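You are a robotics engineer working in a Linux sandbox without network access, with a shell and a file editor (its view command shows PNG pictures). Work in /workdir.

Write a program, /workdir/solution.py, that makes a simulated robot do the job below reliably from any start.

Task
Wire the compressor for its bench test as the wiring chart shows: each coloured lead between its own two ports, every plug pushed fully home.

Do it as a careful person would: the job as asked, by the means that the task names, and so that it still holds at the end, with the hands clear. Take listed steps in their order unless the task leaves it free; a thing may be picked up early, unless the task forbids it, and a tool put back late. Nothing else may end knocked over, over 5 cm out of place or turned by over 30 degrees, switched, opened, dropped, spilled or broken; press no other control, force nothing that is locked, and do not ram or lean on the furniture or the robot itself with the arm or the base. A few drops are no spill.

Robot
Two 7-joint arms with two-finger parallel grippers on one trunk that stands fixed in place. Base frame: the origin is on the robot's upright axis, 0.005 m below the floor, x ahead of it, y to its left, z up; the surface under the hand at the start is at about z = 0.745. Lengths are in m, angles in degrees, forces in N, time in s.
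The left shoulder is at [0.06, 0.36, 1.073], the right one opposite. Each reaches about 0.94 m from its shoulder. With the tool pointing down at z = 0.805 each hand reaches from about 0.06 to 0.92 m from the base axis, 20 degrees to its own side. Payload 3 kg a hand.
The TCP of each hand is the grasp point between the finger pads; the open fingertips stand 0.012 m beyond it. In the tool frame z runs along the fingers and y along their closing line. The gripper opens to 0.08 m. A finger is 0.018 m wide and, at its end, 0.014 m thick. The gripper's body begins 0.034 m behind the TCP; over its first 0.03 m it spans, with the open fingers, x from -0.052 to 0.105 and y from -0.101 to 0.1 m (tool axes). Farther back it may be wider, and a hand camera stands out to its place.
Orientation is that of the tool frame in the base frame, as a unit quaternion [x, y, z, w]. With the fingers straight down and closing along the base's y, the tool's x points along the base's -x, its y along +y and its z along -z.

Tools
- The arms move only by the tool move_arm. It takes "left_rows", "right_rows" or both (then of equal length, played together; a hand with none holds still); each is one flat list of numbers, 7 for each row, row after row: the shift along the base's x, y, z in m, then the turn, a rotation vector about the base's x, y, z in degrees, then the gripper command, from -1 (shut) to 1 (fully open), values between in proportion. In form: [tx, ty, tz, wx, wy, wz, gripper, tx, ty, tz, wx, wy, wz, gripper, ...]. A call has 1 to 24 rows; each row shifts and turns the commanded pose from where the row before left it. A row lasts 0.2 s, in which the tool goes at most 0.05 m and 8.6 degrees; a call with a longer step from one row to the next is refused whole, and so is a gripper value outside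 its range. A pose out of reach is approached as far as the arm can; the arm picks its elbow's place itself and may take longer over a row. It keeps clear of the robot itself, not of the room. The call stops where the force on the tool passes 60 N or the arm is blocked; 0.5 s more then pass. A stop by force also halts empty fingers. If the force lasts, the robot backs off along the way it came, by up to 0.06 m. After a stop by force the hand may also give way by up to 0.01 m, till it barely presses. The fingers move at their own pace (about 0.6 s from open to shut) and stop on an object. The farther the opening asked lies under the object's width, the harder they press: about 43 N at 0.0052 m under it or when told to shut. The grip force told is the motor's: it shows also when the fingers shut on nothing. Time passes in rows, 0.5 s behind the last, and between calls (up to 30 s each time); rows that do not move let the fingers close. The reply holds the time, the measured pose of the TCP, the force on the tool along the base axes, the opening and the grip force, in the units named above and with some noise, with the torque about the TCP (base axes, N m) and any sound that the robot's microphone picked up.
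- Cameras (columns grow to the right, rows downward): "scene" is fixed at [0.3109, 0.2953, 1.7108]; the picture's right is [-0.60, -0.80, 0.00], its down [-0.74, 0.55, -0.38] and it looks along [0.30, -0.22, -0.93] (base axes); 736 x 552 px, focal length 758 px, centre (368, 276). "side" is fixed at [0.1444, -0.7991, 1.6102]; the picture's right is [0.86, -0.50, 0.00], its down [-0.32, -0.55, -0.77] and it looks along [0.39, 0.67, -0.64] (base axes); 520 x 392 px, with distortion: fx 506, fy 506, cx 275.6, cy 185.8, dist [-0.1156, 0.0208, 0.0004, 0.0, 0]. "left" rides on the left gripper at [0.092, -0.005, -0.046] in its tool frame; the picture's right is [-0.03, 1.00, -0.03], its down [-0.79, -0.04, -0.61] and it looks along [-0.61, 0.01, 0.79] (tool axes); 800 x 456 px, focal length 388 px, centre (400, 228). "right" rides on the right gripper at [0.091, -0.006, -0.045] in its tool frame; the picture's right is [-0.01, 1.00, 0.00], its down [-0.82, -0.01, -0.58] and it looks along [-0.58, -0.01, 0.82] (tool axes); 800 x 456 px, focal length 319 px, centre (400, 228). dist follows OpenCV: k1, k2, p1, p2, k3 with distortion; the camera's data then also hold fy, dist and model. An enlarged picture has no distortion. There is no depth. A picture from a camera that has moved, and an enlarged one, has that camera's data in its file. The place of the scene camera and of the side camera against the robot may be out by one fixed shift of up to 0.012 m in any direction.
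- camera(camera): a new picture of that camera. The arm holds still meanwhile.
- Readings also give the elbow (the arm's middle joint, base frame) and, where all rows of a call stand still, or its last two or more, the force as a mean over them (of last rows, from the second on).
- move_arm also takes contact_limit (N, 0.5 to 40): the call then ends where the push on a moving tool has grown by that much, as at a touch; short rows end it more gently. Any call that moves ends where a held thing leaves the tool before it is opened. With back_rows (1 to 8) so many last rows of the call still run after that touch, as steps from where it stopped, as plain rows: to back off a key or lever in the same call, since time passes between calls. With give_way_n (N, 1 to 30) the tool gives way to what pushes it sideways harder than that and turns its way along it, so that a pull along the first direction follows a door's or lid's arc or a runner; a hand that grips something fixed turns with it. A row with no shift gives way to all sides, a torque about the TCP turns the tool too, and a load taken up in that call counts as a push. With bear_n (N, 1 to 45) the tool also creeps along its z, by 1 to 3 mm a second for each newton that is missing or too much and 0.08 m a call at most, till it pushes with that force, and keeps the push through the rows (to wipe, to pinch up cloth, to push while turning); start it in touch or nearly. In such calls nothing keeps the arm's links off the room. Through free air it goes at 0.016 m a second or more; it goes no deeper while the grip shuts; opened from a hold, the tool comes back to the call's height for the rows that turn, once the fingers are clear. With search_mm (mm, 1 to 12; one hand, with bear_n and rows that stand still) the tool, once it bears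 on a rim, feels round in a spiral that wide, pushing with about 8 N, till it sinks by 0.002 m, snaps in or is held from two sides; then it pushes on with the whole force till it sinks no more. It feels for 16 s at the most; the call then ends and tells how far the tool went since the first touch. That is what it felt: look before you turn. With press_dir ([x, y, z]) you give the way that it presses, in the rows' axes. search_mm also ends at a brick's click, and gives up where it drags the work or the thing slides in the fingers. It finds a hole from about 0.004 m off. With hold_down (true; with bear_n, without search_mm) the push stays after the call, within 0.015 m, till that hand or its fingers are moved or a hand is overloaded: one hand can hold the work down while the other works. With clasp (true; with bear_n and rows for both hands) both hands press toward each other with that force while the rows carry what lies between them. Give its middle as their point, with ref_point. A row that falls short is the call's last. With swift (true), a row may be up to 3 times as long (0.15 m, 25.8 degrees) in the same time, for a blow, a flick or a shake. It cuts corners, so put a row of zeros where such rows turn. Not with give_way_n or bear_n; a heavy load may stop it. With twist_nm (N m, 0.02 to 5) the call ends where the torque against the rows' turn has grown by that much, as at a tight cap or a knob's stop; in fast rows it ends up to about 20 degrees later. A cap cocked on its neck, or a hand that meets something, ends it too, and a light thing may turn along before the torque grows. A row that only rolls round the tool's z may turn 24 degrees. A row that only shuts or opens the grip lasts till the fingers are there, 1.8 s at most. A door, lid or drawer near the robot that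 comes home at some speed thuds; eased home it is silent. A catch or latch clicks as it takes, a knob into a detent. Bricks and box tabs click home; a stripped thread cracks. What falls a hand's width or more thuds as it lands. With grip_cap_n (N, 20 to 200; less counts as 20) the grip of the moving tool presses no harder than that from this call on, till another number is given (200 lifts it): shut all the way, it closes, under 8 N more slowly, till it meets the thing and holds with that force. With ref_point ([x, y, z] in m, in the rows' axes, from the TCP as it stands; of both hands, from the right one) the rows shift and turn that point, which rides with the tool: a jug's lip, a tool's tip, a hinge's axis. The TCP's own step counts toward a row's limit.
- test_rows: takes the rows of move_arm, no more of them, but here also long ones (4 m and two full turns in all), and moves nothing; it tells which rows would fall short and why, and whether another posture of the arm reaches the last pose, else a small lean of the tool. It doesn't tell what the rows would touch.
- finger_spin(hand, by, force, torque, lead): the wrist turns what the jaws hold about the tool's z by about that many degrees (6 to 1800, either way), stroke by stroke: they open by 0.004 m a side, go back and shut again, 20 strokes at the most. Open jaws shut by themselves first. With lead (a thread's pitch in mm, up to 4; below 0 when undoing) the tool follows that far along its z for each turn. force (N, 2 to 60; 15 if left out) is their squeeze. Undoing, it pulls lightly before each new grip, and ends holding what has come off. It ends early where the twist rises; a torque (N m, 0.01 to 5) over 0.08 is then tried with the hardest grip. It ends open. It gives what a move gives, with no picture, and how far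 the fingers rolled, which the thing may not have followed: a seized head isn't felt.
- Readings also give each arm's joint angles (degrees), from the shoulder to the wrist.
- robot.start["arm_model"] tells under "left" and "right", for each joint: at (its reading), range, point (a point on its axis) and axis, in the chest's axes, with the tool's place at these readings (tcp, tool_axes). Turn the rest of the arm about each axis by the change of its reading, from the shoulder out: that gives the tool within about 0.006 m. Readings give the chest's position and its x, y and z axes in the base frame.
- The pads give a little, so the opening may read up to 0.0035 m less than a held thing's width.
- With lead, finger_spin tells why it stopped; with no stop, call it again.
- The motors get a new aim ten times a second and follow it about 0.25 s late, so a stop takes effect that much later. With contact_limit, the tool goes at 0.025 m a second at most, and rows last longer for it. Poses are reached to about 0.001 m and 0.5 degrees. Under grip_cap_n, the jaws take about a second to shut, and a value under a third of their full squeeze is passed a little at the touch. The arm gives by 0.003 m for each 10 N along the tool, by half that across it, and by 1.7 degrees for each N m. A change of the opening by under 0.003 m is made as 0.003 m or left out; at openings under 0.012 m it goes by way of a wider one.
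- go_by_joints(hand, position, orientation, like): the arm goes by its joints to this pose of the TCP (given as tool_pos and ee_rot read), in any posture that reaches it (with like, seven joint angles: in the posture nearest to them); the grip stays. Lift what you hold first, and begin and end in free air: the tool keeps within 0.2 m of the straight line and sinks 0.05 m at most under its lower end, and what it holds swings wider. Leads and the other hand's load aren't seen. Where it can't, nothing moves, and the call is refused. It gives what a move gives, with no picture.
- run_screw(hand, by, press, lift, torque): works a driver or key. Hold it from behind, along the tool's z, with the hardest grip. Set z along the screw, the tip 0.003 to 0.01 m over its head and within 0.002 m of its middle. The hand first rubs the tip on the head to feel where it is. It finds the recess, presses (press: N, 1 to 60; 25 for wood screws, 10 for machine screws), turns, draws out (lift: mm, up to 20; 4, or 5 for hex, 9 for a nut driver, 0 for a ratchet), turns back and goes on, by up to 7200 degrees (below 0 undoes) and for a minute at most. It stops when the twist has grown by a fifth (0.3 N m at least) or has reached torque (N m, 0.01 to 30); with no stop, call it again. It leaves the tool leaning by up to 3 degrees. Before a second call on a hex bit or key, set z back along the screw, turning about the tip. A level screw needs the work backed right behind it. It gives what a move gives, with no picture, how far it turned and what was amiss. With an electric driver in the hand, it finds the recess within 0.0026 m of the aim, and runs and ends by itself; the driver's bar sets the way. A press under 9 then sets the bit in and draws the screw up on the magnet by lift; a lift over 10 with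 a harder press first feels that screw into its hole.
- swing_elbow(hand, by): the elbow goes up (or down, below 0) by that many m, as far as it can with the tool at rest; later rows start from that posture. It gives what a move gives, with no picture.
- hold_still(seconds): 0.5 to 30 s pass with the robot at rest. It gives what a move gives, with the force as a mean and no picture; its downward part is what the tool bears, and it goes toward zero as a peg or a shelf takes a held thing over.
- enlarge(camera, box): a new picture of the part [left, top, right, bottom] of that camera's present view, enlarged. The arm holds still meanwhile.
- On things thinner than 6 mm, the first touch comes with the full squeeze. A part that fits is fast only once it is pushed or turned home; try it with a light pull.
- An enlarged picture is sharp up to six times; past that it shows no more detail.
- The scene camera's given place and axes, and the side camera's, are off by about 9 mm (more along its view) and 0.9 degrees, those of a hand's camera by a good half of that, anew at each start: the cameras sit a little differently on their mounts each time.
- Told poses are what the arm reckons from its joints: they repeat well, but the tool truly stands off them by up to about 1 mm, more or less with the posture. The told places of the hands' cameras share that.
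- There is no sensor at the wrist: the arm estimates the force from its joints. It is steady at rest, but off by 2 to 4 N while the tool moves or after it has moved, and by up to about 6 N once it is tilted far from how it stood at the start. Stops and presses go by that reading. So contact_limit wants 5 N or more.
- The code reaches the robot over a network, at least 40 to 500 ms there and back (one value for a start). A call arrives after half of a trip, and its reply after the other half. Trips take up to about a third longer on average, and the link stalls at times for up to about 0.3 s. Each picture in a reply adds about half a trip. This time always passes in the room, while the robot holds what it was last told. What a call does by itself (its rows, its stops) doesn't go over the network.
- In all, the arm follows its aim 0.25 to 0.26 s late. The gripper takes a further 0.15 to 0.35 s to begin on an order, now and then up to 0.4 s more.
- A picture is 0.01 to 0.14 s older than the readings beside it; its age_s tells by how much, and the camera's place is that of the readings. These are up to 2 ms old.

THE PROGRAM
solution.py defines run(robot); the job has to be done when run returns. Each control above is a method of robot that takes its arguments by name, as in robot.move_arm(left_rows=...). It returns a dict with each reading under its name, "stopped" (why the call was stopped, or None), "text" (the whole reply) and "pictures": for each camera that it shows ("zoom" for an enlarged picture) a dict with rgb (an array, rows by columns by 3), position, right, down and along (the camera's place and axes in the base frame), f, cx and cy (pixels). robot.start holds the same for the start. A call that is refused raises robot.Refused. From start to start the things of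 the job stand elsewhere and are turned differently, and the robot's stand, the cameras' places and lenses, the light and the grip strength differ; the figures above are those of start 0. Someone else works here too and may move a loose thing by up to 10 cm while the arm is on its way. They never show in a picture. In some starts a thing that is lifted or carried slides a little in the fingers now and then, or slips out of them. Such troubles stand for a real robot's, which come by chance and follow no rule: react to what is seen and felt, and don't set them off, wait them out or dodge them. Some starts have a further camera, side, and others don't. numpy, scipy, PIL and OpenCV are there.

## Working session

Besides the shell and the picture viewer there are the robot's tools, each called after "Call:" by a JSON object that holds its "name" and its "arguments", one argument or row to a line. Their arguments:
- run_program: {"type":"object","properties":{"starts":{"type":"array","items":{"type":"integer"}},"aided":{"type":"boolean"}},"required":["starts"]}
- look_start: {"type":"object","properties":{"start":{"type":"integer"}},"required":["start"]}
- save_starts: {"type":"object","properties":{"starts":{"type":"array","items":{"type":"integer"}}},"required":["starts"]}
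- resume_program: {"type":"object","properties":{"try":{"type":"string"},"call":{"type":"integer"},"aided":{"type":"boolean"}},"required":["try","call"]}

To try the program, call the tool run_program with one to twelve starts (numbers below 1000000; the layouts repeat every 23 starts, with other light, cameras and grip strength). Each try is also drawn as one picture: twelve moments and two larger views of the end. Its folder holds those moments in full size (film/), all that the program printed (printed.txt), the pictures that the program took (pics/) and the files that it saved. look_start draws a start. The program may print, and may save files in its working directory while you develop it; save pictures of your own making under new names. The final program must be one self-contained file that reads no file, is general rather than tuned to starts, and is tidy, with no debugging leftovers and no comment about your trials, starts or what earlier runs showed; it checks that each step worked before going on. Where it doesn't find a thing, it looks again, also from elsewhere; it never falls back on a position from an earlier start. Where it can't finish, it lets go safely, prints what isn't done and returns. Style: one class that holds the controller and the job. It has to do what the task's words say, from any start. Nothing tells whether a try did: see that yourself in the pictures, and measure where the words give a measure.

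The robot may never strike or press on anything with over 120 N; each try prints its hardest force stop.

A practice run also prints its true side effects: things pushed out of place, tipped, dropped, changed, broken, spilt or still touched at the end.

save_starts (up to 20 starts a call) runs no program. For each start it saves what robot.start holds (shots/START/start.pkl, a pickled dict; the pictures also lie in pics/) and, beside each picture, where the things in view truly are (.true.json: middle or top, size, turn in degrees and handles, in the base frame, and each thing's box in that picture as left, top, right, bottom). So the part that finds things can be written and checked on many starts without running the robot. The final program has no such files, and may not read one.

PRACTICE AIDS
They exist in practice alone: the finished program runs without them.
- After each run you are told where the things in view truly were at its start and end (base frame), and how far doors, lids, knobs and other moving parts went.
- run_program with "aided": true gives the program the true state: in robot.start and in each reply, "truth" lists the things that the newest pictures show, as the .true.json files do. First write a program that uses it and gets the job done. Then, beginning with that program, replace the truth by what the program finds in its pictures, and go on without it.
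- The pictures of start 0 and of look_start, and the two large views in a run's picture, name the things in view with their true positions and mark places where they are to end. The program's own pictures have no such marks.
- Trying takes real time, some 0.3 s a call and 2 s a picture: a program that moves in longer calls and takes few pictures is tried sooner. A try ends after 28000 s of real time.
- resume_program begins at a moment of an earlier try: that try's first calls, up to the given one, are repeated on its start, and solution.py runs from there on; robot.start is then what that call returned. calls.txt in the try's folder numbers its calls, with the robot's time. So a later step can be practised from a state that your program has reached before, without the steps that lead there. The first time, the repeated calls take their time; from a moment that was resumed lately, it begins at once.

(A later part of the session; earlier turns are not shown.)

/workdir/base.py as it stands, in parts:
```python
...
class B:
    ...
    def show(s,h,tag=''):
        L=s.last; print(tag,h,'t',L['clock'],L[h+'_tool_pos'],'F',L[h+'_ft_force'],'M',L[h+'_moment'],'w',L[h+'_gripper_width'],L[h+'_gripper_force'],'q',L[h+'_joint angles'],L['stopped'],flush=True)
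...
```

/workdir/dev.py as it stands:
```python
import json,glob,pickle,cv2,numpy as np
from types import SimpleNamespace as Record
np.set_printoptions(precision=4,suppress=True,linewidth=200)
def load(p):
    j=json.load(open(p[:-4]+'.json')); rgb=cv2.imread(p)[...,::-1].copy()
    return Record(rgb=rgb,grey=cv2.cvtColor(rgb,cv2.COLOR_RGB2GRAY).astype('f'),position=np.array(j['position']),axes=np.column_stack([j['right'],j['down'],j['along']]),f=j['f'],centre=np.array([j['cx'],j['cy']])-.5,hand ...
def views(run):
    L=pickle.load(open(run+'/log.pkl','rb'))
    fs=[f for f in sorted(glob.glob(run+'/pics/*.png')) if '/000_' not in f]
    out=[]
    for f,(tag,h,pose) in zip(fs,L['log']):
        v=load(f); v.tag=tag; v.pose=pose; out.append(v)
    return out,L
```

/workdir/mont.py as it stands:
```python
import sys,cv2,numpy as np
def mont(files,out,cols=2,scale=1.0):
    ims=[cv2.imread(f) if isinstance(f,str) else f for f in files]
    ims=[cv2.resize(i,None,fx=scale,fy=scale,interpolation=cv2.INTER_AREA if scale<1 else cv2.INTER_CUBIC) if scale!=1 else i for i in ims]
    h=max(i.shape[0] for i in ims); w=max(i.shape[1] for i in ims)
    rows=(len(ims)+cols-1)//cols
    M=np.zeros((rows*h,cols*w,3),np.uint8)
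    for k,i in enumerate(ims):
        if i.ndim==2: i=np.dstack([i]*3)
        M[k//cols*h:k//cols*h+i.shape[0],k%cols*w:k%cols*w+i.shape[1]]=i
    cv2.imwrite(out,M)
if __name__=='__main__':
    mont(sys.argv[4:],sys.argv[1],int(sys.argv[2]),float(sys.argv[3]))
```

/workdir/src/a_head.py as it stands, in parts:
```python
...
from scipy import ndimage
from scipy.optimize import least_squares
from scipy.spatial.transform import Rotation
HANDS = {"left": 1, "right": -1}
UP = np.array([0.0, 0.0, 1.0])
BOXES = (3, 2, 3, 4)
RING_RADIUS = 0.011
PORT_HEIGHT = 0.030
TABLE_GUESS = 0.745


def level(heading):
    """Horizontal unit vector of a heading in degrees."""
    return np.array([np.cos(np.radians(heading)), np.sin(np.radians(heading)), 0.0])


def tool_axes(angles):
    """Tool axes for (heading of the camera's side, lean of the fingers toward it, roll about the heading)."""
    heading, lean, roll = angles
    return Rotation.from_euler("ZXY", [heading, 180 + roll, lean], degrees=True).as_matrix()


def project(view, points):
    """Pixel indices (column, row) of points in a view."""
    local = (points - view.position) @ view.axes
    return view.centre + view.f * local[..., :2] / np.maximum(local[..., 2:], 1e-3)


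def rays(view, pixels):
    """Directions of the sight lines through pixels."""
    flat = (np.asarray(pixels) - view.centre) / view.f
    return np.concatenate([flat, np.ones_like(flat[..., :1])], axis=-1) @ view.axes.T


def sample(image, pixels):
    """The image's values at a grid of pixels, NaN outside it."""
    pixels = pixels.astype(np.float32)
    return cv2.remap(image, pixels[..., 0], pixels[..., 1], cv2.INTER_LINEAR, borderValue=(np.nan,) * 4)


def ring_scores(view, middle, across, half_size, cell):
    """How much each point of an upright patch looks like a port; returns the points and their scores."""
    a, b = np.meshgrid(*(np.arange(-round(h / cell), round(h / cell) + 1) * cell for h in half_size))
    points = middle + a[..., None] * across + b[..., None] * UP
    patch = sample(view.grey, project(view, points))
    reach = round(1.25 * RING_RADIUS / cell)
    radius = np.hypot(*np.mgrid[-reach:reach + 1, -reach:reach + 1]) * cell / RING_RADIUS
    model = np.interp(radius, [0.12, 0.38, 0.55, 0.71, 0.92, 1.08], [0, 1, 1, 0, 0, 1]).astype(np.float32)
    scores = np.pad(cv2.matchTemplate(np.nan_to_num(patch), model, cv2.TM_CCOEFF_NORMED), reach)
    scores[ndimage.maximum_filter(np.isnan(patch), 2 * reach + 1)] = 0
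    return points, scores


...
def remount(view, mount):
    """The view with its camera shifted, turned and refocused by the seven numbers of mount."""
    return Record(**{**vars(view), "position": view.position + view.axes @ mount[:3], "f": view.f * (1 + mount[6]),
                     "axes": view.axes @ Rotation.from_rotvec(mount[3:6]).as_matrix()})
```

View /workdir/v/a.png

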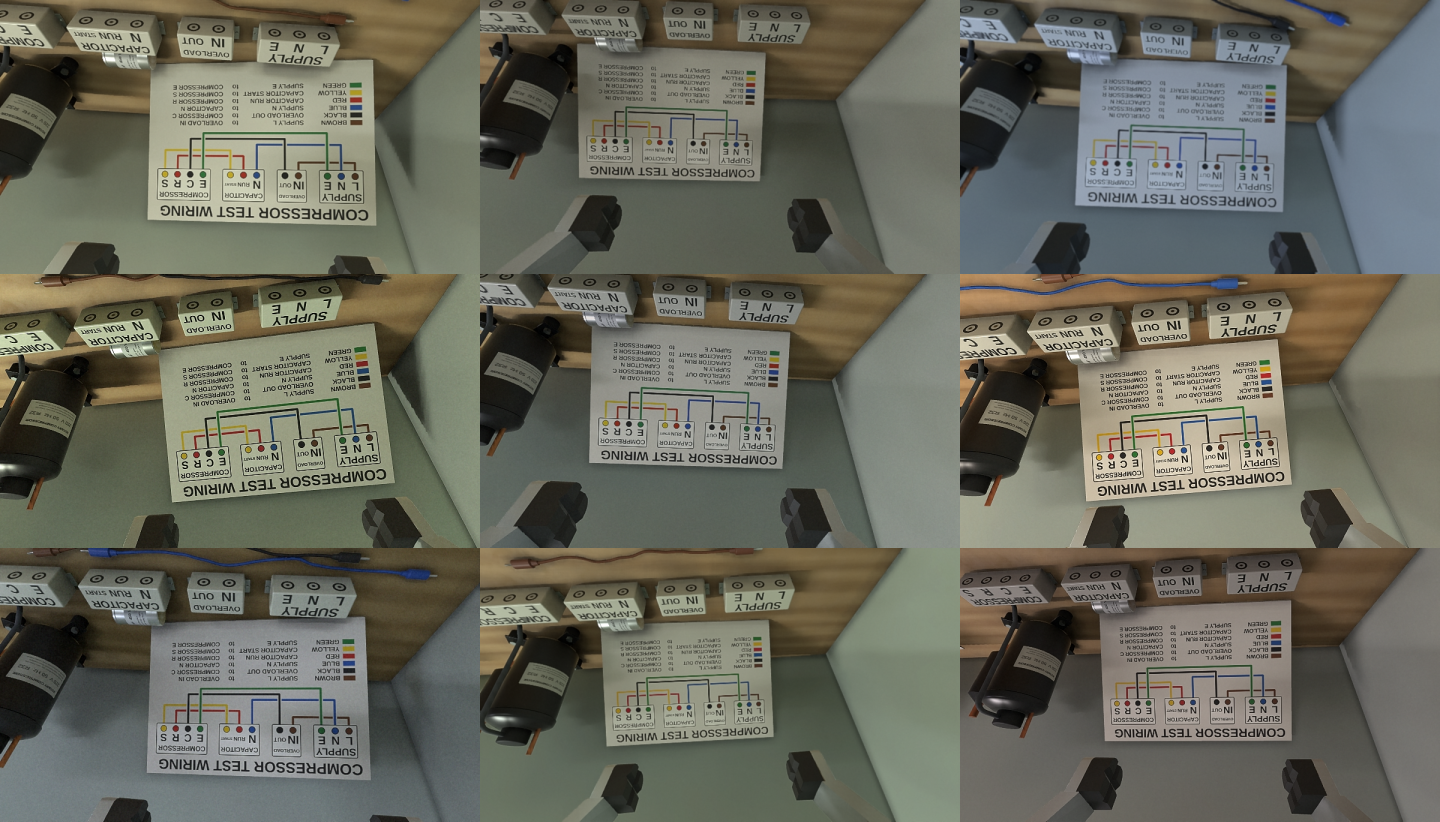

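```bash
cd /workdir && python3 - <<'E'
import re
s=open('src/a_head.py').read()
i=s.index('def ring_scores')
open('src/a_head.py','w').write(s[:i].rstrip()+'\n')
E
cat > src/b_ports.py <<'E'


def ring_scores(view, middle, across, half_size, cell, sizes):
    """How much each point of an upright patch looks like a port; returns the points and their scores."""
    a, b = np.meshgrid(*(np.arange(-round(h / cell), round(h / cell) + 1) * cell for h in half_size))
    points = middle + a[..., None] * across + b[..., None] * UP
    patch = sample(view.grey, project(view, points))
    best = np.zeros_like(patch)
    for size in sizes:
        reach = round(1.25 * size * RING_RADIUS / cell)
        radius = np.hypot(*np.mgrid[-reach:reach + 1, -reach:reach + 1]) * cell / (size * RING_RADIUS)
        model = np.interp(radius, [0.12, 0.38, 0.55, 0.71, 0.92, 1.08], [0, 1, 1, 0, 0, 1]).astype(np.float32)
        scores = np.pad(cv2.matchTemplate(np.nan_to_num(patch), model, cv2.TM_CCOEFF_NORMED), reach)
        scores[ndimage.maximum_filter(np.isnan(patch), 2 * reach + 1)] = 0
        best = np.maximum(best, scores)
    return points, best


def sight_ports(view):
    """Sight lines to everything in a view that looks like a port, as (score, camera's place, direction)."""
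    sights = []
    for distance in 0.12 * 1.08 ** np.arange(20):
        middle = np.array([view.position[0] + distance, view.position[1], TABLE_GUESS + PORT_HEIGHT])
        points, scores = ring_scores(view, middle, level(90), (0.32, 0.05), 0.001, [1.0])
        peaks = (scores > 0.6) & (scores == ndimage.maximum_filter(scores, 15))
        sights += [(score, view.position, point - view.position) for point, score in zip(points[peaks], scores[peaks])]
    return sights


def port_row(sights, height):
    """The ports from left to right, if at this height the sight lines end in a row with the boxes' pattern."""
    spots, scores = np.empty((0, 3)), np.empty(0)
    for score, origin, direction in sorted(sights, key=lambda sight: -sight[0]):
        spot = origin + direction * (height - origin[2]) / direction[2]
        if np.all(norm(spots - spot) > 0.015):
            spots, scores = np.vstack([spots, spot]), np.append(scores, score)
    if len(spots) < sum(BOXES):
        return None
    lines = [np.abs((spots - spot) @ level(yaw)) < 0.012 for spot in spots for yaw in range(-20, 21)]
    row = spots[max(lines, key=lambda near: np.sum(scores[near] ** 4))][:sum(BOXES)]
    row = row[np.argsort(-row[:, 1])]
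    return row if in_box_pattern(-row[:, 1]) else None


def in_box_pattern(places):
    """Whether sorted places along a line fall into the boxes' groups."""
    if len(places) != sum(BOXES):
        return False
    gaps = np.diff(places) / np.median(np.diff(places))
    return gaps.min() > 0.6 and np.array_equal(np.flatnonzero(gaps > 1.35) + 1, np.cumsum(BOXES)[:-1])


def locate_port(view, port, across, slack):
    """The pixel of a port's middle, looked for near where it is expected; None if it doesn't show."""
    cell = 0.0004
    half = 1.4 * RING_RADIUS + slack
    points, scores = ring_scores(view, port, across, (half, half), cell, (0.82, 0.88, 0.94, 1.0, 1.07))
    row, column = np.unravel_index(np.argmax(scores), scores.shape)
    around = scores[row - 1:row + 2, column - 1:column + 2]
    if scores[row, column] < 0.72 or around.min() < 0.5:
        return None
    a, b = ((s[0] - s[2]) / (2 * (s[0] - 2 * s[1] + s[2])) for s in (around[1], around[:, 1]))
    return project(view, points[row, column] + cell * (a * across + b * UP))


def remount(view, mount):
    """The view with its camera shifted, turned and refocused by the seven numbers of mount."""
    return Record(**{**vars(view), "position": view.position + view.axes @ mount[:3], "f": view.f * (1 + mount[6]),
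                     "axes": view.axes @ Rotation.from_rotvec(mount[3:6]).as_matrix()})


def adjust(views, ports):
    """Fits the ports and the two cameras' mounts to the views; returns both and each port's number of sightings."""
    mounts = np.zeros((2, 7))
    same_box = np.diff(np.repeat(np.arange(len(BOXES)), BOXES)) == 0
    for slack in (0.018, 0.008, 0.004):
        across = (ports[0] - ports[-1]) / norm(ports[0] - ports[-1])
        sightings = []
        for view in views:
            side = list(HANDS).index(view.hand)
            pixels = [locate_port(remount(view, mounts[side]), port, across, slack) for port in ports]
            seen = [i for i, pixel in enumerate(pixels) if pixel is not None]
            sightings.append((view, side, seen, np.reshape([pixels[i] for i in seen], (-1, 2))))

        def misses(mounts, ports):
            return np.concatenate([project(remount(view, mounts[side]), ports[seen]) - pixels
                                   for view, side, seen, pixels in sightings])

        def residuals(guess, before=ports):
            mounts, ports = guess[:14].reshape(2, 7), guess[14:].reshape(-1, 3)
            steps = np.diff(ports, axis=0)
            return np.concatenate([misses(mounts, ports) / 0.4, mounts / MOUNT_DOUBT, (ports - before) / 0.03,
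                                   steps[same_box, 2] / 0.0002,
                                   np.diff(steps, axis=0)[same_box[1:] & same_box[:-1]] / 0.0002], axis=None)

        fit = least_squares(residuals, np.append(mounts, ports), loss="soft_l1", x_scale=0.005, max_nfev=40).x
        mounts, ports = fit[:14].reshape(2, 7), fit[14:].reshape(-1, 3)
    seen = np.concatenate([sighting[2] for sighting in sightings]).astype(int)
    return dict(zip(HANDS, mounts)), ports, np.bincount(seen[norm(misses(mounts, ports)) < 2], minlength=len(ports))
E
python3 - <<'E'
s=open('/workdir/src/a_head.py').read()
s=s.replace('TABLE_GUESS = 0.745\n','TABLE_GUESS = 0.745\nMOUNT_DOUBT = np.array([0.005, 0.005, 0.005, 0.01, 0.01, 0.01, 0.005])\n')
s=s.replace('def level(','def norm(vectors):\n    return np.linalg.norm(vectors, axis=-1)\n\n\ndef level(')
open('/workdir/src/a_head.py','w').write(s)
E
cat > build.sh <<'E'
#!/bin/sh
cd /workdir; cat src/[a-z]_*.py > sol.py
E
chmod +x build.sh; ./build.sh
cat > t4.py <<'E'
import time
from dev import *
from sol import *
out={}
for n in (1,2,9,3,4,5,6,13,15,20,21,22):
    V,L=views(f'runs/007_start{n}')
    t=time.time()
    S=sight_ports(V[0])+sight_ports(V[1])
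    rows=[r for r in (port_row(S,TABLE_GUESS+PORT_HEIGHT+d) for d in np.arange(-.03,.031,.002)) if r is not None]
    print(n,len(rows),rows and (rows[0][0,2].round(3),rows[-1][0,2].round(3)))
    if len(V)<3: continue
    row=rows[len(rows)//2]
    t1=time.time()
    M,P,cnt=adjust([v for v in V if v.tag in('first','cal')],row)
    d=P[0]-P[-1]; d/=np.linalg.norm(d); nrm=np.cross(d,UP)
    print('  ',cnt,'t %.1f %.1f'%(t1-t,time.time()-t1),[(m*1000).round(1).tolist() for m in M.values()])
    print('   z %.3f'%P[0,2],((P[:,2]-L['touchleft'][0][2])*1000).round(1),' x',((P-P[0])@nrm*1000).round(1))
    out[n]=(M,P,L['touchleft'][0][2]-.0152)
pickle.dump(out,open('cal007.pkl','wb'))
E
python3 t4.py
```

```text
1 8 (np.float64(0.753), np.float64(0.767))
2 11 (np.float64(0.745), np.float64(0.771))
9 7 (np.float64(0.755), np.float64(0.767))
3 26 (np.float64(0.755), np.float64(0.805))
   [3 3 4 7 9 8 9 8 5 4 3 3] t 0.4 2.8 [[3.6, -1.1, 8.6, -7.0, -4.5, -11.3, 1.0], [-0.9, -2.0, -2.3, -10.9, -1.9, 5.9, 1.2]]
   z 0.769 [12.3 12.4 12.4 13.2 13.2 13.3 13.3 13.4 13.  13.  13.  13. ]  x [ 0.  -0.  -0.  -1.  -1.  -0.2 -0.2 -0.3 -0.6 -0.4 -0.2 -0. ]
4 13 (np.float64(0.757), np.float64(0.785))
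   [ 1  1  1  8  9 10 10  9  2  2  2  3] t 0.4 2.7 [[7.3, -1.5, 2.1, 3.3, 5.7, -2.8, -21.2], [1.9, 2.2, 2.9, 7.9, -8.7, 5.6, -21.0]]
   z 0.761 [ 2.8  2.8  2.9 15.9 15.9 16.  16.2 16.3  7.8  7.7  7.5  7.5]  x [  0.    0.5   1.  -11.8 -11.3  -8.7  -8.7  -8.7  -0.4  -0.3  -0.1  -0. ]
5 11 (np.float64(0.757), np.float64(0.783))
   [ 3  3  5  9  9 10  9  8  6  4  3  2] t 0.4 2.5 [[3.5, -1.5, 1.6, 7.6, 9.9, 3.9, 1.8], [5.3, -2.5, 3.9, 5.0, -5.6, -2.7, 0.0]]
   z 0.769 [12.7 12.7 12.8 12.9 12.9 13.  13.  12.9 12.9 12.9 12.9 12.9]  x [ 0.  -0.  -0.  -0.2 -0.2  1.4  1.4  1.5 -0.2 -0.1 -0.1 -0. ]
6 1 (np.float64(0.775), np.float64(0.775))
   [3 3 4 8 9 8 9 8 4 3 3 2] t 0.4 2.8 [[-0.2, -2.5, -0.7, 19.0, 4.1, 1.4, -3.3], [4.1, -6.2, -5.4, -12.3, 5.4, -4.0, 6.2]]
   z 0.775 [11.8 11.7 11.7 11.9 11.9 12.1 12.2 12.3 13.6 13.5 13.5 13.5]  x [ 0.   0.   0.  -0.4 -0.4  1.1  1.2  1.2 -0.8 -0.5 -0.3 -0. ]
13 21 (np.float64(0.745), np.float64(0.801))
   [3 4 4 3 3 2 1 4 3 3 3 1] t 0.4 2.7 [[-0.7, -5.6, 2.4, -17.1, 3.3, -2.1, 63.1], [-10.4, -0.8, -1.8, 8.1, 18.6, 20.2, 17.5]]
   z 0.762 [12.8 12.9 13.  17.  17.3 19.  19.  19.1  4.5  4.4  4.2  4.1]  x [ 0.  -0.4 -0.8 -5.6 -6.4 -7.7 -8.7 -9.6  2.2  1.4  0.7 -0. ]
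15 7 (np.float64(0.769), np.float64(0.781))
   [3 3 4 7 8 8 9 9 7 4 3 2] t 0.4 2.4 [[2.4, 0.4, -4.0, 6.4, -1.6, -0.0, 2.5], [-2.5, -2.1, -8.8, -5.1, 3.2, 4.3, 5.3]]
   z 0.778 [14.5 14.6 14.6 14.  14.  14.2 14.3 14.3 14.3 14.4 14.4 14.4]  x [ 0.  -0.1 -0.2  0.4  0.4 -0.8 -0.9 -0.9  0.1  0.1  0.1  0. ]
20 12 (np.float64(0.765), np.float64(0.793))
   [ 2  4  6  9 11  9  8  7  4  3  3  2] t 0.4 2.5 [[-1.8, -1.5, 1.9, -1.9, 1.4, 3.0, -0.4], [2.9, 0.7, -2.5, -3.9, 6.4, -1.1, 2.0]]
   z 0.775 [13.5 13.5 13.5 13.4 13.5 13.5 13.6 13.6 12.9 13.  13.  13. ]  x [ 0.  -0.  -0.  -0.1 -0.1  0.8  0.8  0.7 -0.  -0.  -0.   0. ]
21 6 (np.float64(0.779), np.float64(0.789))
   [ 3  3  4  7  8  9 11  9  7  5  5  2] t 0.4 2.7 [[4.1, -1.6, -1.8, -0.5, -7.5, -3.5, 0.6], [-3.0, -3.0, 9.0, 4.4, -5.4, 1.4, -6.3]]
   z 0.777 [16.3 16.3 16.3 15.5 15.4 15.1 15.1 15.1 15.2 15.3 15.3 15.4]  x [ 0.  -0.1 -0.1  0.7  0.6  0.7  0.5  0.4  0.   0.  -0.   0. ]
22 3 (np.float64(0.769), np.float64(0.773))
   [ 3  3  3  7  9 10 11 10  8  6  5  4] t 0.5 2.6 [[2.7, -5.8, -0.1, 0.7, -6.2, 1.1, 0.8], [-4.9, -2.9, -4.8, -0.2, 1.2, 6.7, -8.4]]
   z 0.771 [14.5 14.5 14.5 12.5 12.5 12.6 12.6 12.6 12.4 12.4 12.4 12.4]  x [ 0.  -0.1 -0.3  1.7  1.5  2.9  2.8  2.6  0.7  0.4  0.2  0. ]
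```

```bash
cd /workdir && cat > t5.py <<'E'
from dev import *
from sol import *
C=pickle.load(open('cal007.pkl','rb'))
import collections
D=collections.defaultdict(list)
for n,(M,P,tz) in C.items():
    V,L=views(f'runs/007_start{n}')
    T={}
    for f in glob.glob(f'shots/{n}/pics/*.true.json')+glob.glob(f'shots/{n}/*.true.json'):
        J=json.load(open(f))
        for t in (J if isinstance(J,list) else J.get('things',[])):
            if 'plug' in t['name']: T[tuple(t.get('middle') or t.get('top'))]=t['name'].split()[0]
    for v in V:
        if v.tag!='s1': continue
        v=remount(v,M[v.hand]); lg=np.log(v.rgb.astype('f')+8)
        bg=np.log(cv2.medianBlur(v.rgb,61).astype('f')+8)
        row={}
        for p,c in T.items():
            u=project(v,np.array(p)).round().astype(int)
            if 5<u[0]<795 and 5<u[1]<450:
                r=np.median((lg-bg)[u[1]-3:u[1]+4,u[0]-3:u[0]+4].reshape(-1,3),0); row[c]=r; D[c].append([r[0]-r[1],r[2]-r[1],r[1]])
        print(n,v.hand[0],np.median(v.rgb.reshape(-1,3),0).astype(int),' '.join('%s %5.2f %5.2f %5.2f|'%(c[:3],r[0]-r[1],r[2]-r[1],r[1]) for c,r in sorted(row.items())))
E
ls shots/3 shots/3/pics; head -c 600 shots/3/pics/000_scene.true.json; python3 t5.py
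```

```text
shots/3:
pics
start.pkl

shots/3/pics:
000_left.json
000_left.png
000_left.true.json
000_right.json
000_right.png
000_right.true.json
000_scene.json
000_scene.png
000_scene.true.json
000_side.json
000_side.png
000_side.true.json
{"time_s": 0.0, "things": [{"name": "brown test lead", "centre": [0.745, 0.223, 0.747], "corners": [[0.704, 0.063, 0.749], [0.704, 0.063, 0.749], [0.769, 0.386, 0.748], [0.769, 0.386, 0.748]], "top_z": 0.751, "box": [363, 235, 444, 324]}, {"name": "brown test plug", "centre": [0.771, 0.411, 0.748], "size": [0.013, 0.013, 0.05], "yaw": -12.0, "tilt": 90, "foot_top_z": [0.742, 0.755], "box": [350, 225, 366, 239]}, {"name": "brown test plug", "centre": [0.696, 0.04, 0.752], "size": [0.013, 0.013, 0.05], "yaw": -165.0, "tilt": 98, "foot_top_z": [0.741, 0.764], "box": [440, 323, 457, 342]}, {"name"Traceback (most recent call last):
  File "/workdir/t5.py", line 12, in <module>
    if 'plug' in t['name']: T[tuple(t.get('middle') or t.get('top'))]=t['name'].split()[0]
                              ~~~~~^^^^^^^^^^^^^^^^^^^^^^^^^^^^^^^^^
TypeError: 'NoneType' object is not iterable
```

```bash
cd /workdir && sed -i "s/t.get('middle') or t.get('top')/t['centre']/" t5.py && python3 t5.py; python3 - <<'E'
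from dev import *
from mont import mont
mont([v.path for s in (3,4,5,6,20,22) for v in views(f'runs/007_start{s}')[0] if v.tag=='s1'],'v/a.png',4,0.5)
E
```

```text
3 l [123 111  80] bla -0.13  0.29 -0.83| blu -0.44  0.63 -0.27| bro  0.14 -0.12 -0.22| red  0.69  0.23 -0.60| yel -0.00 -0.56  0.25|
3 r [124 107  73] bla -0.15  0.25 -0.60| blu -0.70  0.75 -0.27| bro  0.28 -0.22 -0.43| red  0.72  0.30 -0.64| yel -0.00 -1.03  0.29|
4 l [111  96  69] bla -0.15  0.26 -1.04| blu -0.46  0.71 -0.89| bro  0.14 -0.02 -0.31| red  0.70  0.07 -0.73| yel  0.02 -0.70 -0.42|
4 r [109  91  56] bla -0.20  0.32 -0.75| blu -0.62  0.91 -0.37| bro  0.19 -0.01 -0.33| red  0.81  0.17 -0.72| yel -0.03 -1.34  0.20|
5 l [132 127 107] bla -0.08  0.25 -0.71| blu -0.38  0.66 -0.27| bro  0.12  0.10 -0.41| red  0.68  0.18 -0.61| yel -0.03 -0.48  0.27|
5 r [168 132  95] bla -0.20  0.34 -0.95| blu -0.85  0.95 -0.33| bro  0.23 -0.02 -0.57| red  0.84  0.31 -0.79| yel -0.04 -1.22  0.33|
6 l [117 102  67] bla -0.20  0.28 -0.81| blu -0.70  0.81 -0.37| bro  0.18  0.05 -0.50| red  0.81  0.28 -0.67| yel -0.02 -0.65  0.29|
6 r [149 125  95] bla -0.19  0.25 -0.91| blu -0.68  0.77 -0.34| bro  0.22 -0.03 -0.59| red  0.79  0.26 -0.73| yel -0.05 -0.97  0.35|
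13 l [127 111  79] bla -0.02 -0.00 -0.37| blu -0.02  0.01 -0.01| bro -0.02  0.00  0.00| red  0.01  0.01 -0.13| yel -0.01  0.02  0.00|
13 r [160 137  95] bla -0.23  0.32 -0.87| blu -0.85  0.88 -0.35| bro  0.20  0.01 -0.54| red  0.95  0.35 -0.96| yel -0.01 -0.42 -0.06|
15 l [137 112  75] bla -0.24  0.35 -0.70| blu -0.50  0.68  0.01| bro  0.08  0.02 -0.17| red  0.75  0.23 -0.64| yel -0.06 -0.73  0.47|
15 r [116  88  64] bla -0.20  0.29 -0.76| blu -0.57  0.71 -0.09| bro  0.18 -0.10 -0.26| red  0.75  0.28 -0.58| yel -0.06 -0.87  0.51|
20 l [99 89 65] bla -0.17  0.19 -0.39| blu -0.58  0.90 -0.26| bro  0.15  0.05 -0.35| red  0.63  0.13 -0.48| yel -0.01 -0.57  0.27|
20 r [123 106  66] bla -0.15  0.34 -0.75| blu -0.50  0.73  0.03| bro  0.18 -0.01 -0.31| red  0.74  0.19 -0.67| yel -0.02 -0.85  0.20|
21 l [111  98  70] bla -0.20  0.25 -0.63| blu -0.53  0.63 -0.24| bro  0.13  0.13 -0.39| red  0.81  0.46 -0.73| yel  0.02 -0.53  0.29|
21 r [120  96  70] bla -0.17  0.30 -0.57| blu -0.69  0.86 -0.16| bro  0.22  0.04 -0.52| red  0.68  0.32 -0.55| yel  0.00 -1.03  0.33|
22 l [113  93  71] bla -0.21  0.23 -0.84| blu -0.45  0.52 -0.30| bro  0.10  0.11 -0.45| red  0.74  0.28 -0.78| yel  0.01 -0.58  0.08|
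22 r [129 104  78] bla -0.20  0.29 -0.68| blu -0.72  0.75 -0.30| bro  0.21  0.08 -0.54| red  0.66  0.39 -0.60| yel  0.00 -0.79  0.27|
```

View /workdir/v/a.png

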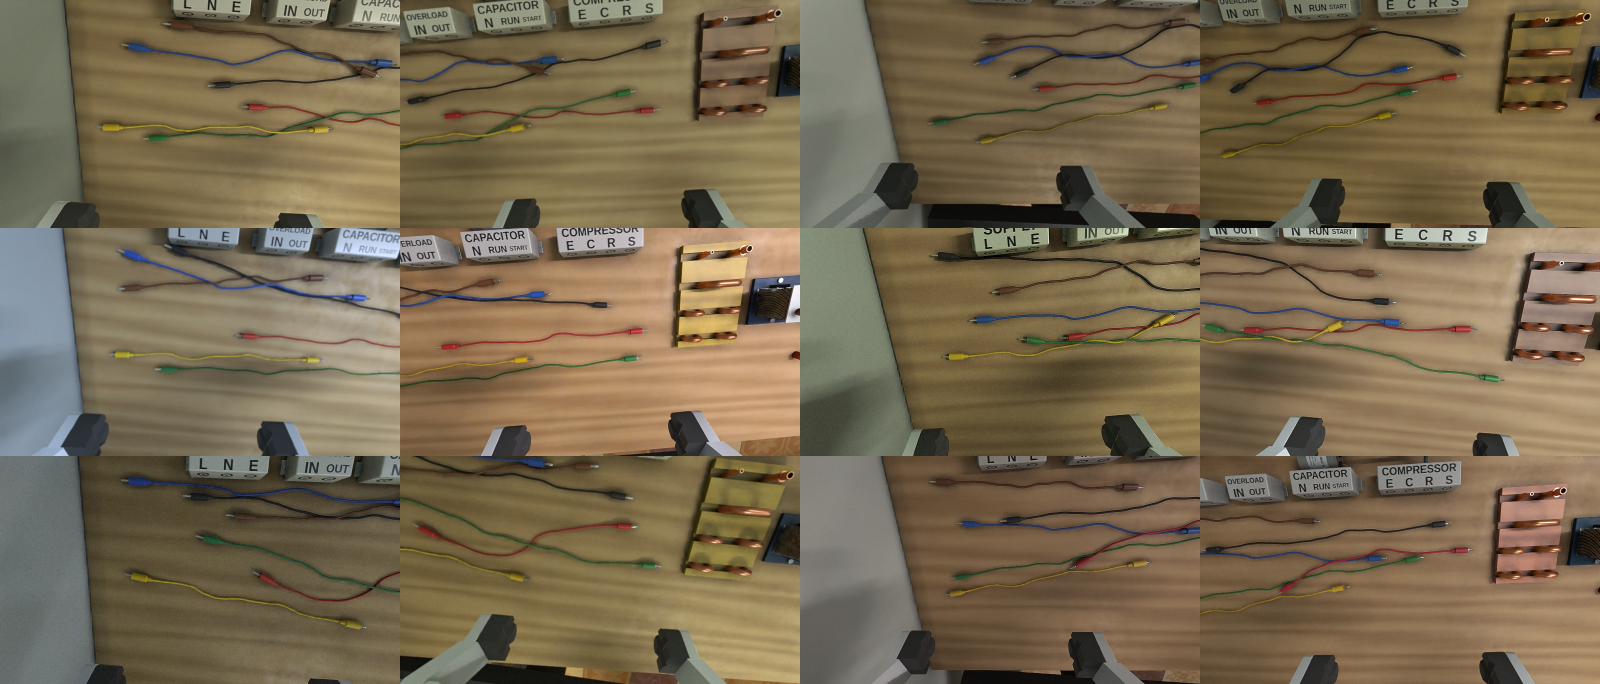

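```bash
cd /workdir && cat > src/c_chart.py <<'E'


def chart_colours(view):
    """The colour of the chart's dot for each port, from left to right; None if the row of dots doesn't show."""
    smooth = cv2.GaussianBlur(view.rgb, (0, 0), 0.8) + 1
    shade = smooth / cv2.morphologyEx(smooth, cv2.MORPH_CLOSE, np.ones((25, 25)))
    ink = 1 - shade.min(axis=2)
    for radius in 3.0 * 1.15 ** np.arange(9):
        reach = round(1.6 * radius)
        model = np.clip(radius + 0.5 - np.hypot(*np.mgrid[-reach:reach + 1, -reach:reach + 1]), 0, 1)
        scores = np.pad(cv2.matchTemplate(ink, model.astype(np.float32), cv2.TM_CCOEFF_NORMED), reach)
        dots = np.argwhere((scores > 0.68) & (ink > 0.3) & (scores == ndimage.maximum_filter(scores, reach + 1)))
        dots = dots[np.argsort(-rays(view, dots[:, ::-1])[:, 1])]
        for first, last in itertools.combinations(dots, 2):
            length = norm(last - first)
            along = (dots - first) @ (last - first) / length
            off = norm(dots - first - np.outer(np.clip(along / length, 0, 1), last - first))
            if in_box_pattern(along[off < radius / 2]):
                seen = tint(np.log(shade[tuple(dots[off < radius / 2].T)]))
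                twice = np.repeat(tint(np.log(list(INKS.values()))), 2, axis=0)
                choice = linear_sum_assignment(norm(seen[:, None] - twice) ** 2)[1]
                return [list(INKS)[i // 2] for i in choice]
    return None


def tint(logs):
    """Red over green, blue over green and half the green, from the logarithms of red, green and blue."""
    return logs @ np.array([[1, 0, 0], [-1, -1, 0.5], [0, 1, 0]], np.float32)
E
python3 - <<'E'
s=open('/workdir/src/a_head.py').read()
s=s.replace('from types','import itertools\nfrom types').replace('import least_squares','import least_squares, linear_sum_assignment')
s=s.replace('MOUNT_DOUBT','''INKS = {"brown": (0.5, 0.3, 0.2), "black": (0.18, 0.18, 0.18), "blue": (0.2, 0.38, 0.72),
        "red": (0.8, 0.22, 0.2), "yellow": (0.92, 0.78, 0.25), "green": (0.22, 0.55, 0.3)}
MOUNT_DOUBT''',1)
open('/workdir/src/a_head.py','w').write(s)
E
./build.sh; python3 - <<'E'
from dev import *
from sol import *
import time
for s in (3,4,5,6,13,15,20,21,22):
    v=[v for v in views(f'runs/007_start{s}')[0] if v.tag=='chart'][0]; v.rgb=v.rgb.astype('f'); t=time.time()
    print(s,chart_colours(v),round(time.time()-t,2))
E
```

```text
3 ['brown', 'blue', 'green', 'brown', 'black', 'blue', 'red', 'yellow', 'green', 'black', 'red', 'yellow'] 0.13
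4 ['brown', 'blue', 'green', 'brown', 'black', 'blue', 'red', 'yellow', 'green', 'black', 'red', 'yellow'] 0.04
5 ['brown', 'blue', 'green', 'brown', 'black', 'blue', 'red', 'yellow', 'green', 'black', 'red', 'yellow'] 0.04
6 ['brown', 'blue', 'green', 'brown', 'black', 'blue', 'red', 'yellow', 'green', 'black', 'red', 'yellow'] 0.09
13 ['brown', 'blue', 'green', 'brown', 'black', 'blue', 'red', 'yellow', 'green', 'black', 'red', 'yellow'] 0.06
15 ['brown', 'blue', 'green', 'brown', 'black', 'blue', 'red', 'yellow', 'green', 'black', 'red', 'yellow'] 0.07
20 ['brown', 'blue', 'green', 'brown', 'black', 'blue', 'red', 'yellow', 'green', 'black', 'red', 'yellow'] 0.13
21 ['brown', 'blue', 'green', 'brown', 'black', 'blue', 'red', 'yellow', 'green', 'black', 'red', 'yellow'] 0.04
22 ['brown', 'blue', 'green', 'brown', 'black', 'blue', 'red', 'yellow', 'green', 'black', 'red', 'yellow'] 0.06
```

```bash
cd /workdir && cat > src/m_control.py <<'E'


class Hindered(Exception):
    """A step did not work out."""


class Wiring:
    """The controller and the job.

    A pose is x, y, z and the three angles of tool_axes. Until the ports are found, poses and views are in the base
    frame; from then on in the bench frame: x into the boxes' faces, y to the left from the first port, z up from
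    the table.
    """

    def __init__(self, robot):
        self.robot = robot
        self.reading = robot.start
        self.origin, self.yaw = np.zeros(3), 0.0
        self.heading = {hand: 180.0 * side for hand, side in HANDS.items()}
        self.opening = dict.fromkeys(HANDS, FULL_OPENING)
        self.mounts = dict.fromkeys(HANDS, np.zeros(7))
        self.ports = None

    # Controller

    def frame(self):
        return Rotation.from_euler("z", self.yaw, degrees=True).as_matrix()

    def pose(self, hand):
        """The measured pose, its heading counted on from the last one asked for."""
        flipped = Rotation.from_quat(self.reading[hand + "_ee_rot"]) * Rotation.from_euler("x", np.pi)
        heading, roll, lean = flipped.as_euler("ZXY", degrees=True)
        place = (self.reading[hand + "_tool_pos"] - self.origin) @ self.frame()
        return np.array([*place, nearest_turn(heading - self.yaw, self.heading[hand]), -lean, roll])

    def rows(self, hand, poses):
        """The rows that lead through these poses."""
        frame, grip = self.frame(), 2 * self.opening[hand] / FULL_OPENING - 1
        return [[*frame @ (b[:3] - a[:3]),
                 *frame @ Rotation.from_matrix(tool_axes(b[3:]) @ tool_axes(a[3:]).T).as_rotvec(degrees=True), grip]
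                for a, b in zip(poses, poses[1:])]

    def move(self, goals, step=0.045, rest=0, **limits):
        """Moves hands straight to their goals and rests for some rows; returns whether a given limit ended it."""
        starts = {hand: self.pose(hand) for hand in goals}
        ways = np.array([goals[hand] - starts[hand] for hand in goals])
        count = int(max(norm(ways[:, :3]).max() / step, norm(ways[:, 3:]).max() / 7)) + 1
        poses = {hand: np.array([*np.linspace(starts[hand], goal, count + 1), *[goal] * rest])
                 for hand, goal in goals.items()}
        for first in range(0, count + rest, 24):
            part = {hand: poses[hand][first:first + 25] for hand in goals}
            rows = {hand + "_rows": np.ravel(self.rows(hand, part[hand])).tolist() for hand in goals}
            self.reading = self.robot.move_arm(**rows, **limits)
            self.heading.update({hand: part[hand][-1, 3] for hand in goals})
            if self.reading["stopped"]:
                if limits:
                    return True
                raise Hindered(self.reading["stopped"])
        return False

    def look(self, hand, box=None):
        """A view from a hand's camera, enlarged if a box is given."""
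        if box is None:
            picture = self.robot.camera(camera=hand)["pictures"][hand]
        else:
            picture = self.robot.enlarge(camera=hand, box=box)["pictures"]["zoom"]
        rgb = np.asarray(picture["rgb"], np.float32)
        view = Record(hand=hand, rgb=rgb, grey=cv2.cvtColor(rgb, cv2.COLOR_RGB2GRAY), f=picture["f"],
                      centre=np.array([picture["cx"], picture["cy"]]) - 0.5,
                      position=(picture["position"] - self.origin) @ self.frame(),
                      axes=self.frame().T @ np.column_stack([picture["right"], picture["down"], picture["along"]]))
        return remount(view, self.mounts[hand])

    def mirrored(self, hand, pose):
        """A pose of the left hand as it is, or its mirror image about the middle of the ports for the right hand."""
        x, y, z, heading, lean, roll = pose
        return np.array(pose if hand == "left" else (x, self.ports[-1, 1] - y, z, -heading, lean, -roll), float)

    def alone(self, hand, pose):
        """Goals that take this hand to a pose and the other one out of its way."""
        other = "left" if hand == "right" else "right"
        return {hand: np.array(pose), other: self.mirrored(other, PARKING)}

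    # Getting to know the bench

    def find_ports(self):
        """Finds the row of ports roughly and makes the bench frame from it."""
        for x, left_y, right_y in PORT_SEARCH:
            self.move({"left": np.array([x, left_y, TABLE_GUESS + 0.205, 180, -5, 0]),
                       "right": np.array([x, right_y, TABLE_GUESS + 0.205, -180, -5, 0])}, rest=2)
            views = [self.look(hand) for hand in HANDS]
            sights = [sight for view in views for sight in sight_ports(view)]
            heights = TABLE_GUESS + PORT_HEIGHT + np.linspace(-0.03, 0.03, 31)
            rows = [row for row in (port_row(sights, height) for height in heights) if row is not None]
            if rows:
                break
        else:
            raise Hindered("the ports were not found")
        ports = rows[len(rows) // 2]
        for hand, side in HANDS.items():
            poses = {each: self.pose(each) for each in HANDS}
            shift = np.array([0, ports[:, 1].mean() + side * 0.06 - poses[hand][1], 0, 0, 0, 0])
            self.move({hand: poses[hand] + shift, **{each: pose - [0.15, side * 0.04, 0, 0, 0, 0] for each, pose in poses.items() if each != hand}}, rest=2)
            views.append(self.look(hand))
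            self.move(poses)
        self.mounts, ports, _ = adjust(views, ports)
        self.settle_frame(ports)

    def settle_frame(self, ports):
        """Moves the frame to the ports, which are given in the present frame."""
        ports = self.origin + ports @ self.frame().T
        self.yaw = heading_of(ports[0] - ports[-1]) - 90
        self.origin = np.array([*ports[0, :2], ports[:, 2].mean() - PORT_HEIGHT])
        self.ports = (ports - self.origin) @ self.frame()

    def calibrate(self):
        """Looks at the ports from many sides, to learn their exact places and how the cameras sit on the hands."""
        views = []
        for shift in (0, 0.03, -0.03):
            for hand in HANDS:
                for pose in CALIBRATION_POSES:
                    self.move(self.alone(hand, self.mirrored(hand, np.add(pose, [0, shift, 0, 0, 0, 0]))), rest=2)
                    views.append(remount(self.look(hand), -self.mounts[hand]))
            mounts, ports, sightings = adjust(views, self.ports, self.mounts)
            if sightings.min() >= 3:
                self.mounts = mounts
                return self.settle_frame(ports)
        raise Hindered("the ports could not be measured")

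    def read_chart(self):
        """The colour that each port is to get."""
        for shift, hand in itertools.product((0, -0.08, 0.08), HANDS):
            self.move(self.alone(hand, self.mirrored(hand, (-0.12, -0.13 + shift, 0.36, 180, -25, 0))))
            colours = chart_colours(self.look(hand))
            if colours:
                return colours
        raise Hindered("the wiring chart could not be read")
E
python3 - <<'E'
s=open('/workdir/src/m_control.py').read()
# simpler: keep the cameras uncorrected until the calibration is over
i=s.index("        for hand, side in HANDS.items():\n            poses = {each"); j=s.index("    def settle_frame")
s=s[:i].replace("        ports = rows[len(rows) // 2]\n","        self.settle_frame(adjust(views, rows[len(rows) // 2])[1])\n")+"\n"+s[j:]
s=s.replace("remount(self.look(hand), -self.mounts[hand])","self.look(hand)").replace("adjust(views, self.ports, self.mounts)","adjust(views, self.ports)")
open('/workdir/src/m_control.py','w').write(s)
s=open('/workdir/src/b_ports.py').read()
s=s.replace("for slack in (0.018, 0.008, 0.004):","for slack, frontal in ((0.016, 0.5), (0.012, 0.35), (0.008, -1), (0.004, -1)):")
s=s.replace("        for view in views:\n            side","        for view in (view for view in views if view.axes[0, 2] > frontal):\n            side")
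open('/workdir/src/b_ports.py','w').write(s)
s=open('/workdir/src/a_head.py').read()
s=s.replace("PORT_HEIGHT = 0.030","PORT_HEIGHT = 0.029")
s=s.replace("\n\ndef norm(",'''FULL_OPENING = 0.08
PORT_SEARCH = ((0.60, 0.24, -0.10), (0.63, 0.28, -0.06), (0.56, 0.18, -0.16), (0.52, 0.26, -0.14))
PARKING = (-0.36, 0.03, 0.32, 90, 10, 0)
CALIBRATION_POSES = ((-0.13, -0.22, 0.18, 180, -8, 0), (-0.13, -0.08, 0.16, 180, -8, 0), (-0.06, 0.0, 0.12, 180, -8, 0),
                     (-0.06, -0.14, 0.12, 180, -8, 0), (-0.07, -0.14, 0.12, 135, 0, -10),
                     (-0.15, -0.10, 0.12, 90, 5, -30), (-0.10, -0.19, 0.10, 90, 20, -10),
                     (-0.11, -0.18, 0.11, 50, 22, -22))


def norm(''',1)
s=s.replace("def tool_axes(",'''def heading_of(vector):
    return np.degrees(np.arctan2(vector[1], vector[0]))


def nearest_turn(angle, near=0.0):
    """The same direction as angle, counted within half a turn of near."""
    return near + (angle - near + 180) % 360 - 180


def tool_axes(''',1)
open('/workdir/src/a_head.py','w').write(s)
E
cat > devwrap.py <<'E'


import pickle, time
np.set_printoptions(precision=4, suppress=True, linewidth=200)
class Logged:
    def __init__(s, robot):
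        s.r = robot; s.start = robot.start; s.Refused = robot.Refused; s.n = 0; s.f = open('calls.log', 'w')
    def note(s, *a):
        print('##', *a, file=s.f); s.f.flush()
    def __getattr__(s, name):
        fn = getattr(s.r, name)
        def call(**k):
            r = fn(**k); s.n += 1
            opts = {a: b for a, b in k.items() if not a.endswith('_rows')}
            txt = ''
            for h in ('left', 'right'):
                if h + '_rows' in k and h + '_tool_pos' in r:
                    txt += ' %s n%d p%s F%s w%.4f q%s el%.2f' % (h[0], len(k[h + '_rows']) // 7, r[h + '_tool_pos'], r[h + '_ft_force'], r[h + '_gripper_width'], [int(q) for q in r[h + '_joint angles']], r[h + '_elbow'][1])
            extra = {a: b for a, b in r.items() if not a.startswith(('left_', 'right_', 'chest')) and 'joints allow' not in a and b and a not in ('text', 'truth', 'pictures', 'clock')}
            if name == 'test_rows': extra = r['text'][:200]
            print(s.n, r.get('clock'), name, opts or '', txt, extra or '', file=s.f); s.f.flush()
            return r
        return call
E
cat > e5.py <<'E'
def run(robot):
    w=Wiring(Logged(robot)); out={}
    global adjust
    a0=adjust
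    def adjust(v,p):
        r=a0(v,p); w.robot.note('adjust',r[2],[(m*1000).round(1) for m in r[0].values()],((r[1]-p)[[0,-1]]*1000).round(1).tolist()); return r
    try:
        w.find_ports(); out['col']=w.read_chart(); w.calibrate()
        out['ports']=w.ports; V=out['views']=[]
        w.move({h:w.mirrored(h,(-.2,-.04,.42,0,24,0)) for h in HANDS},rest=2)
        for h in HANDS:
            v=w.look(h); V.append(v)
            for xs in ((-.22,.01),(-.46,-.2)):
                ys=(-.3,.28) if h=='left' else (w.ports[-1,1]-.25,-.27)
                px=project(v,np.array([[x,y,0] for x in xs for y in ys]))
                box=np.clip(np.r_[px.min(0),px.max(0)],0,[800,456]*2).astype(int).tolist()
                V.append(w.look(h,box))
        out['poses']={h:w.pose(h) for h in HANDS}
        for v in V: v.rgb=v.rgb.astype('u1'); v.grey=None
    finally: pickle.dump(out,open('log.pkl','wb'))
E
./build.sh; cat sol.py devwrap.py e5.py > solution.py; python3 -c "import solution"
```

```text
(no output)
```

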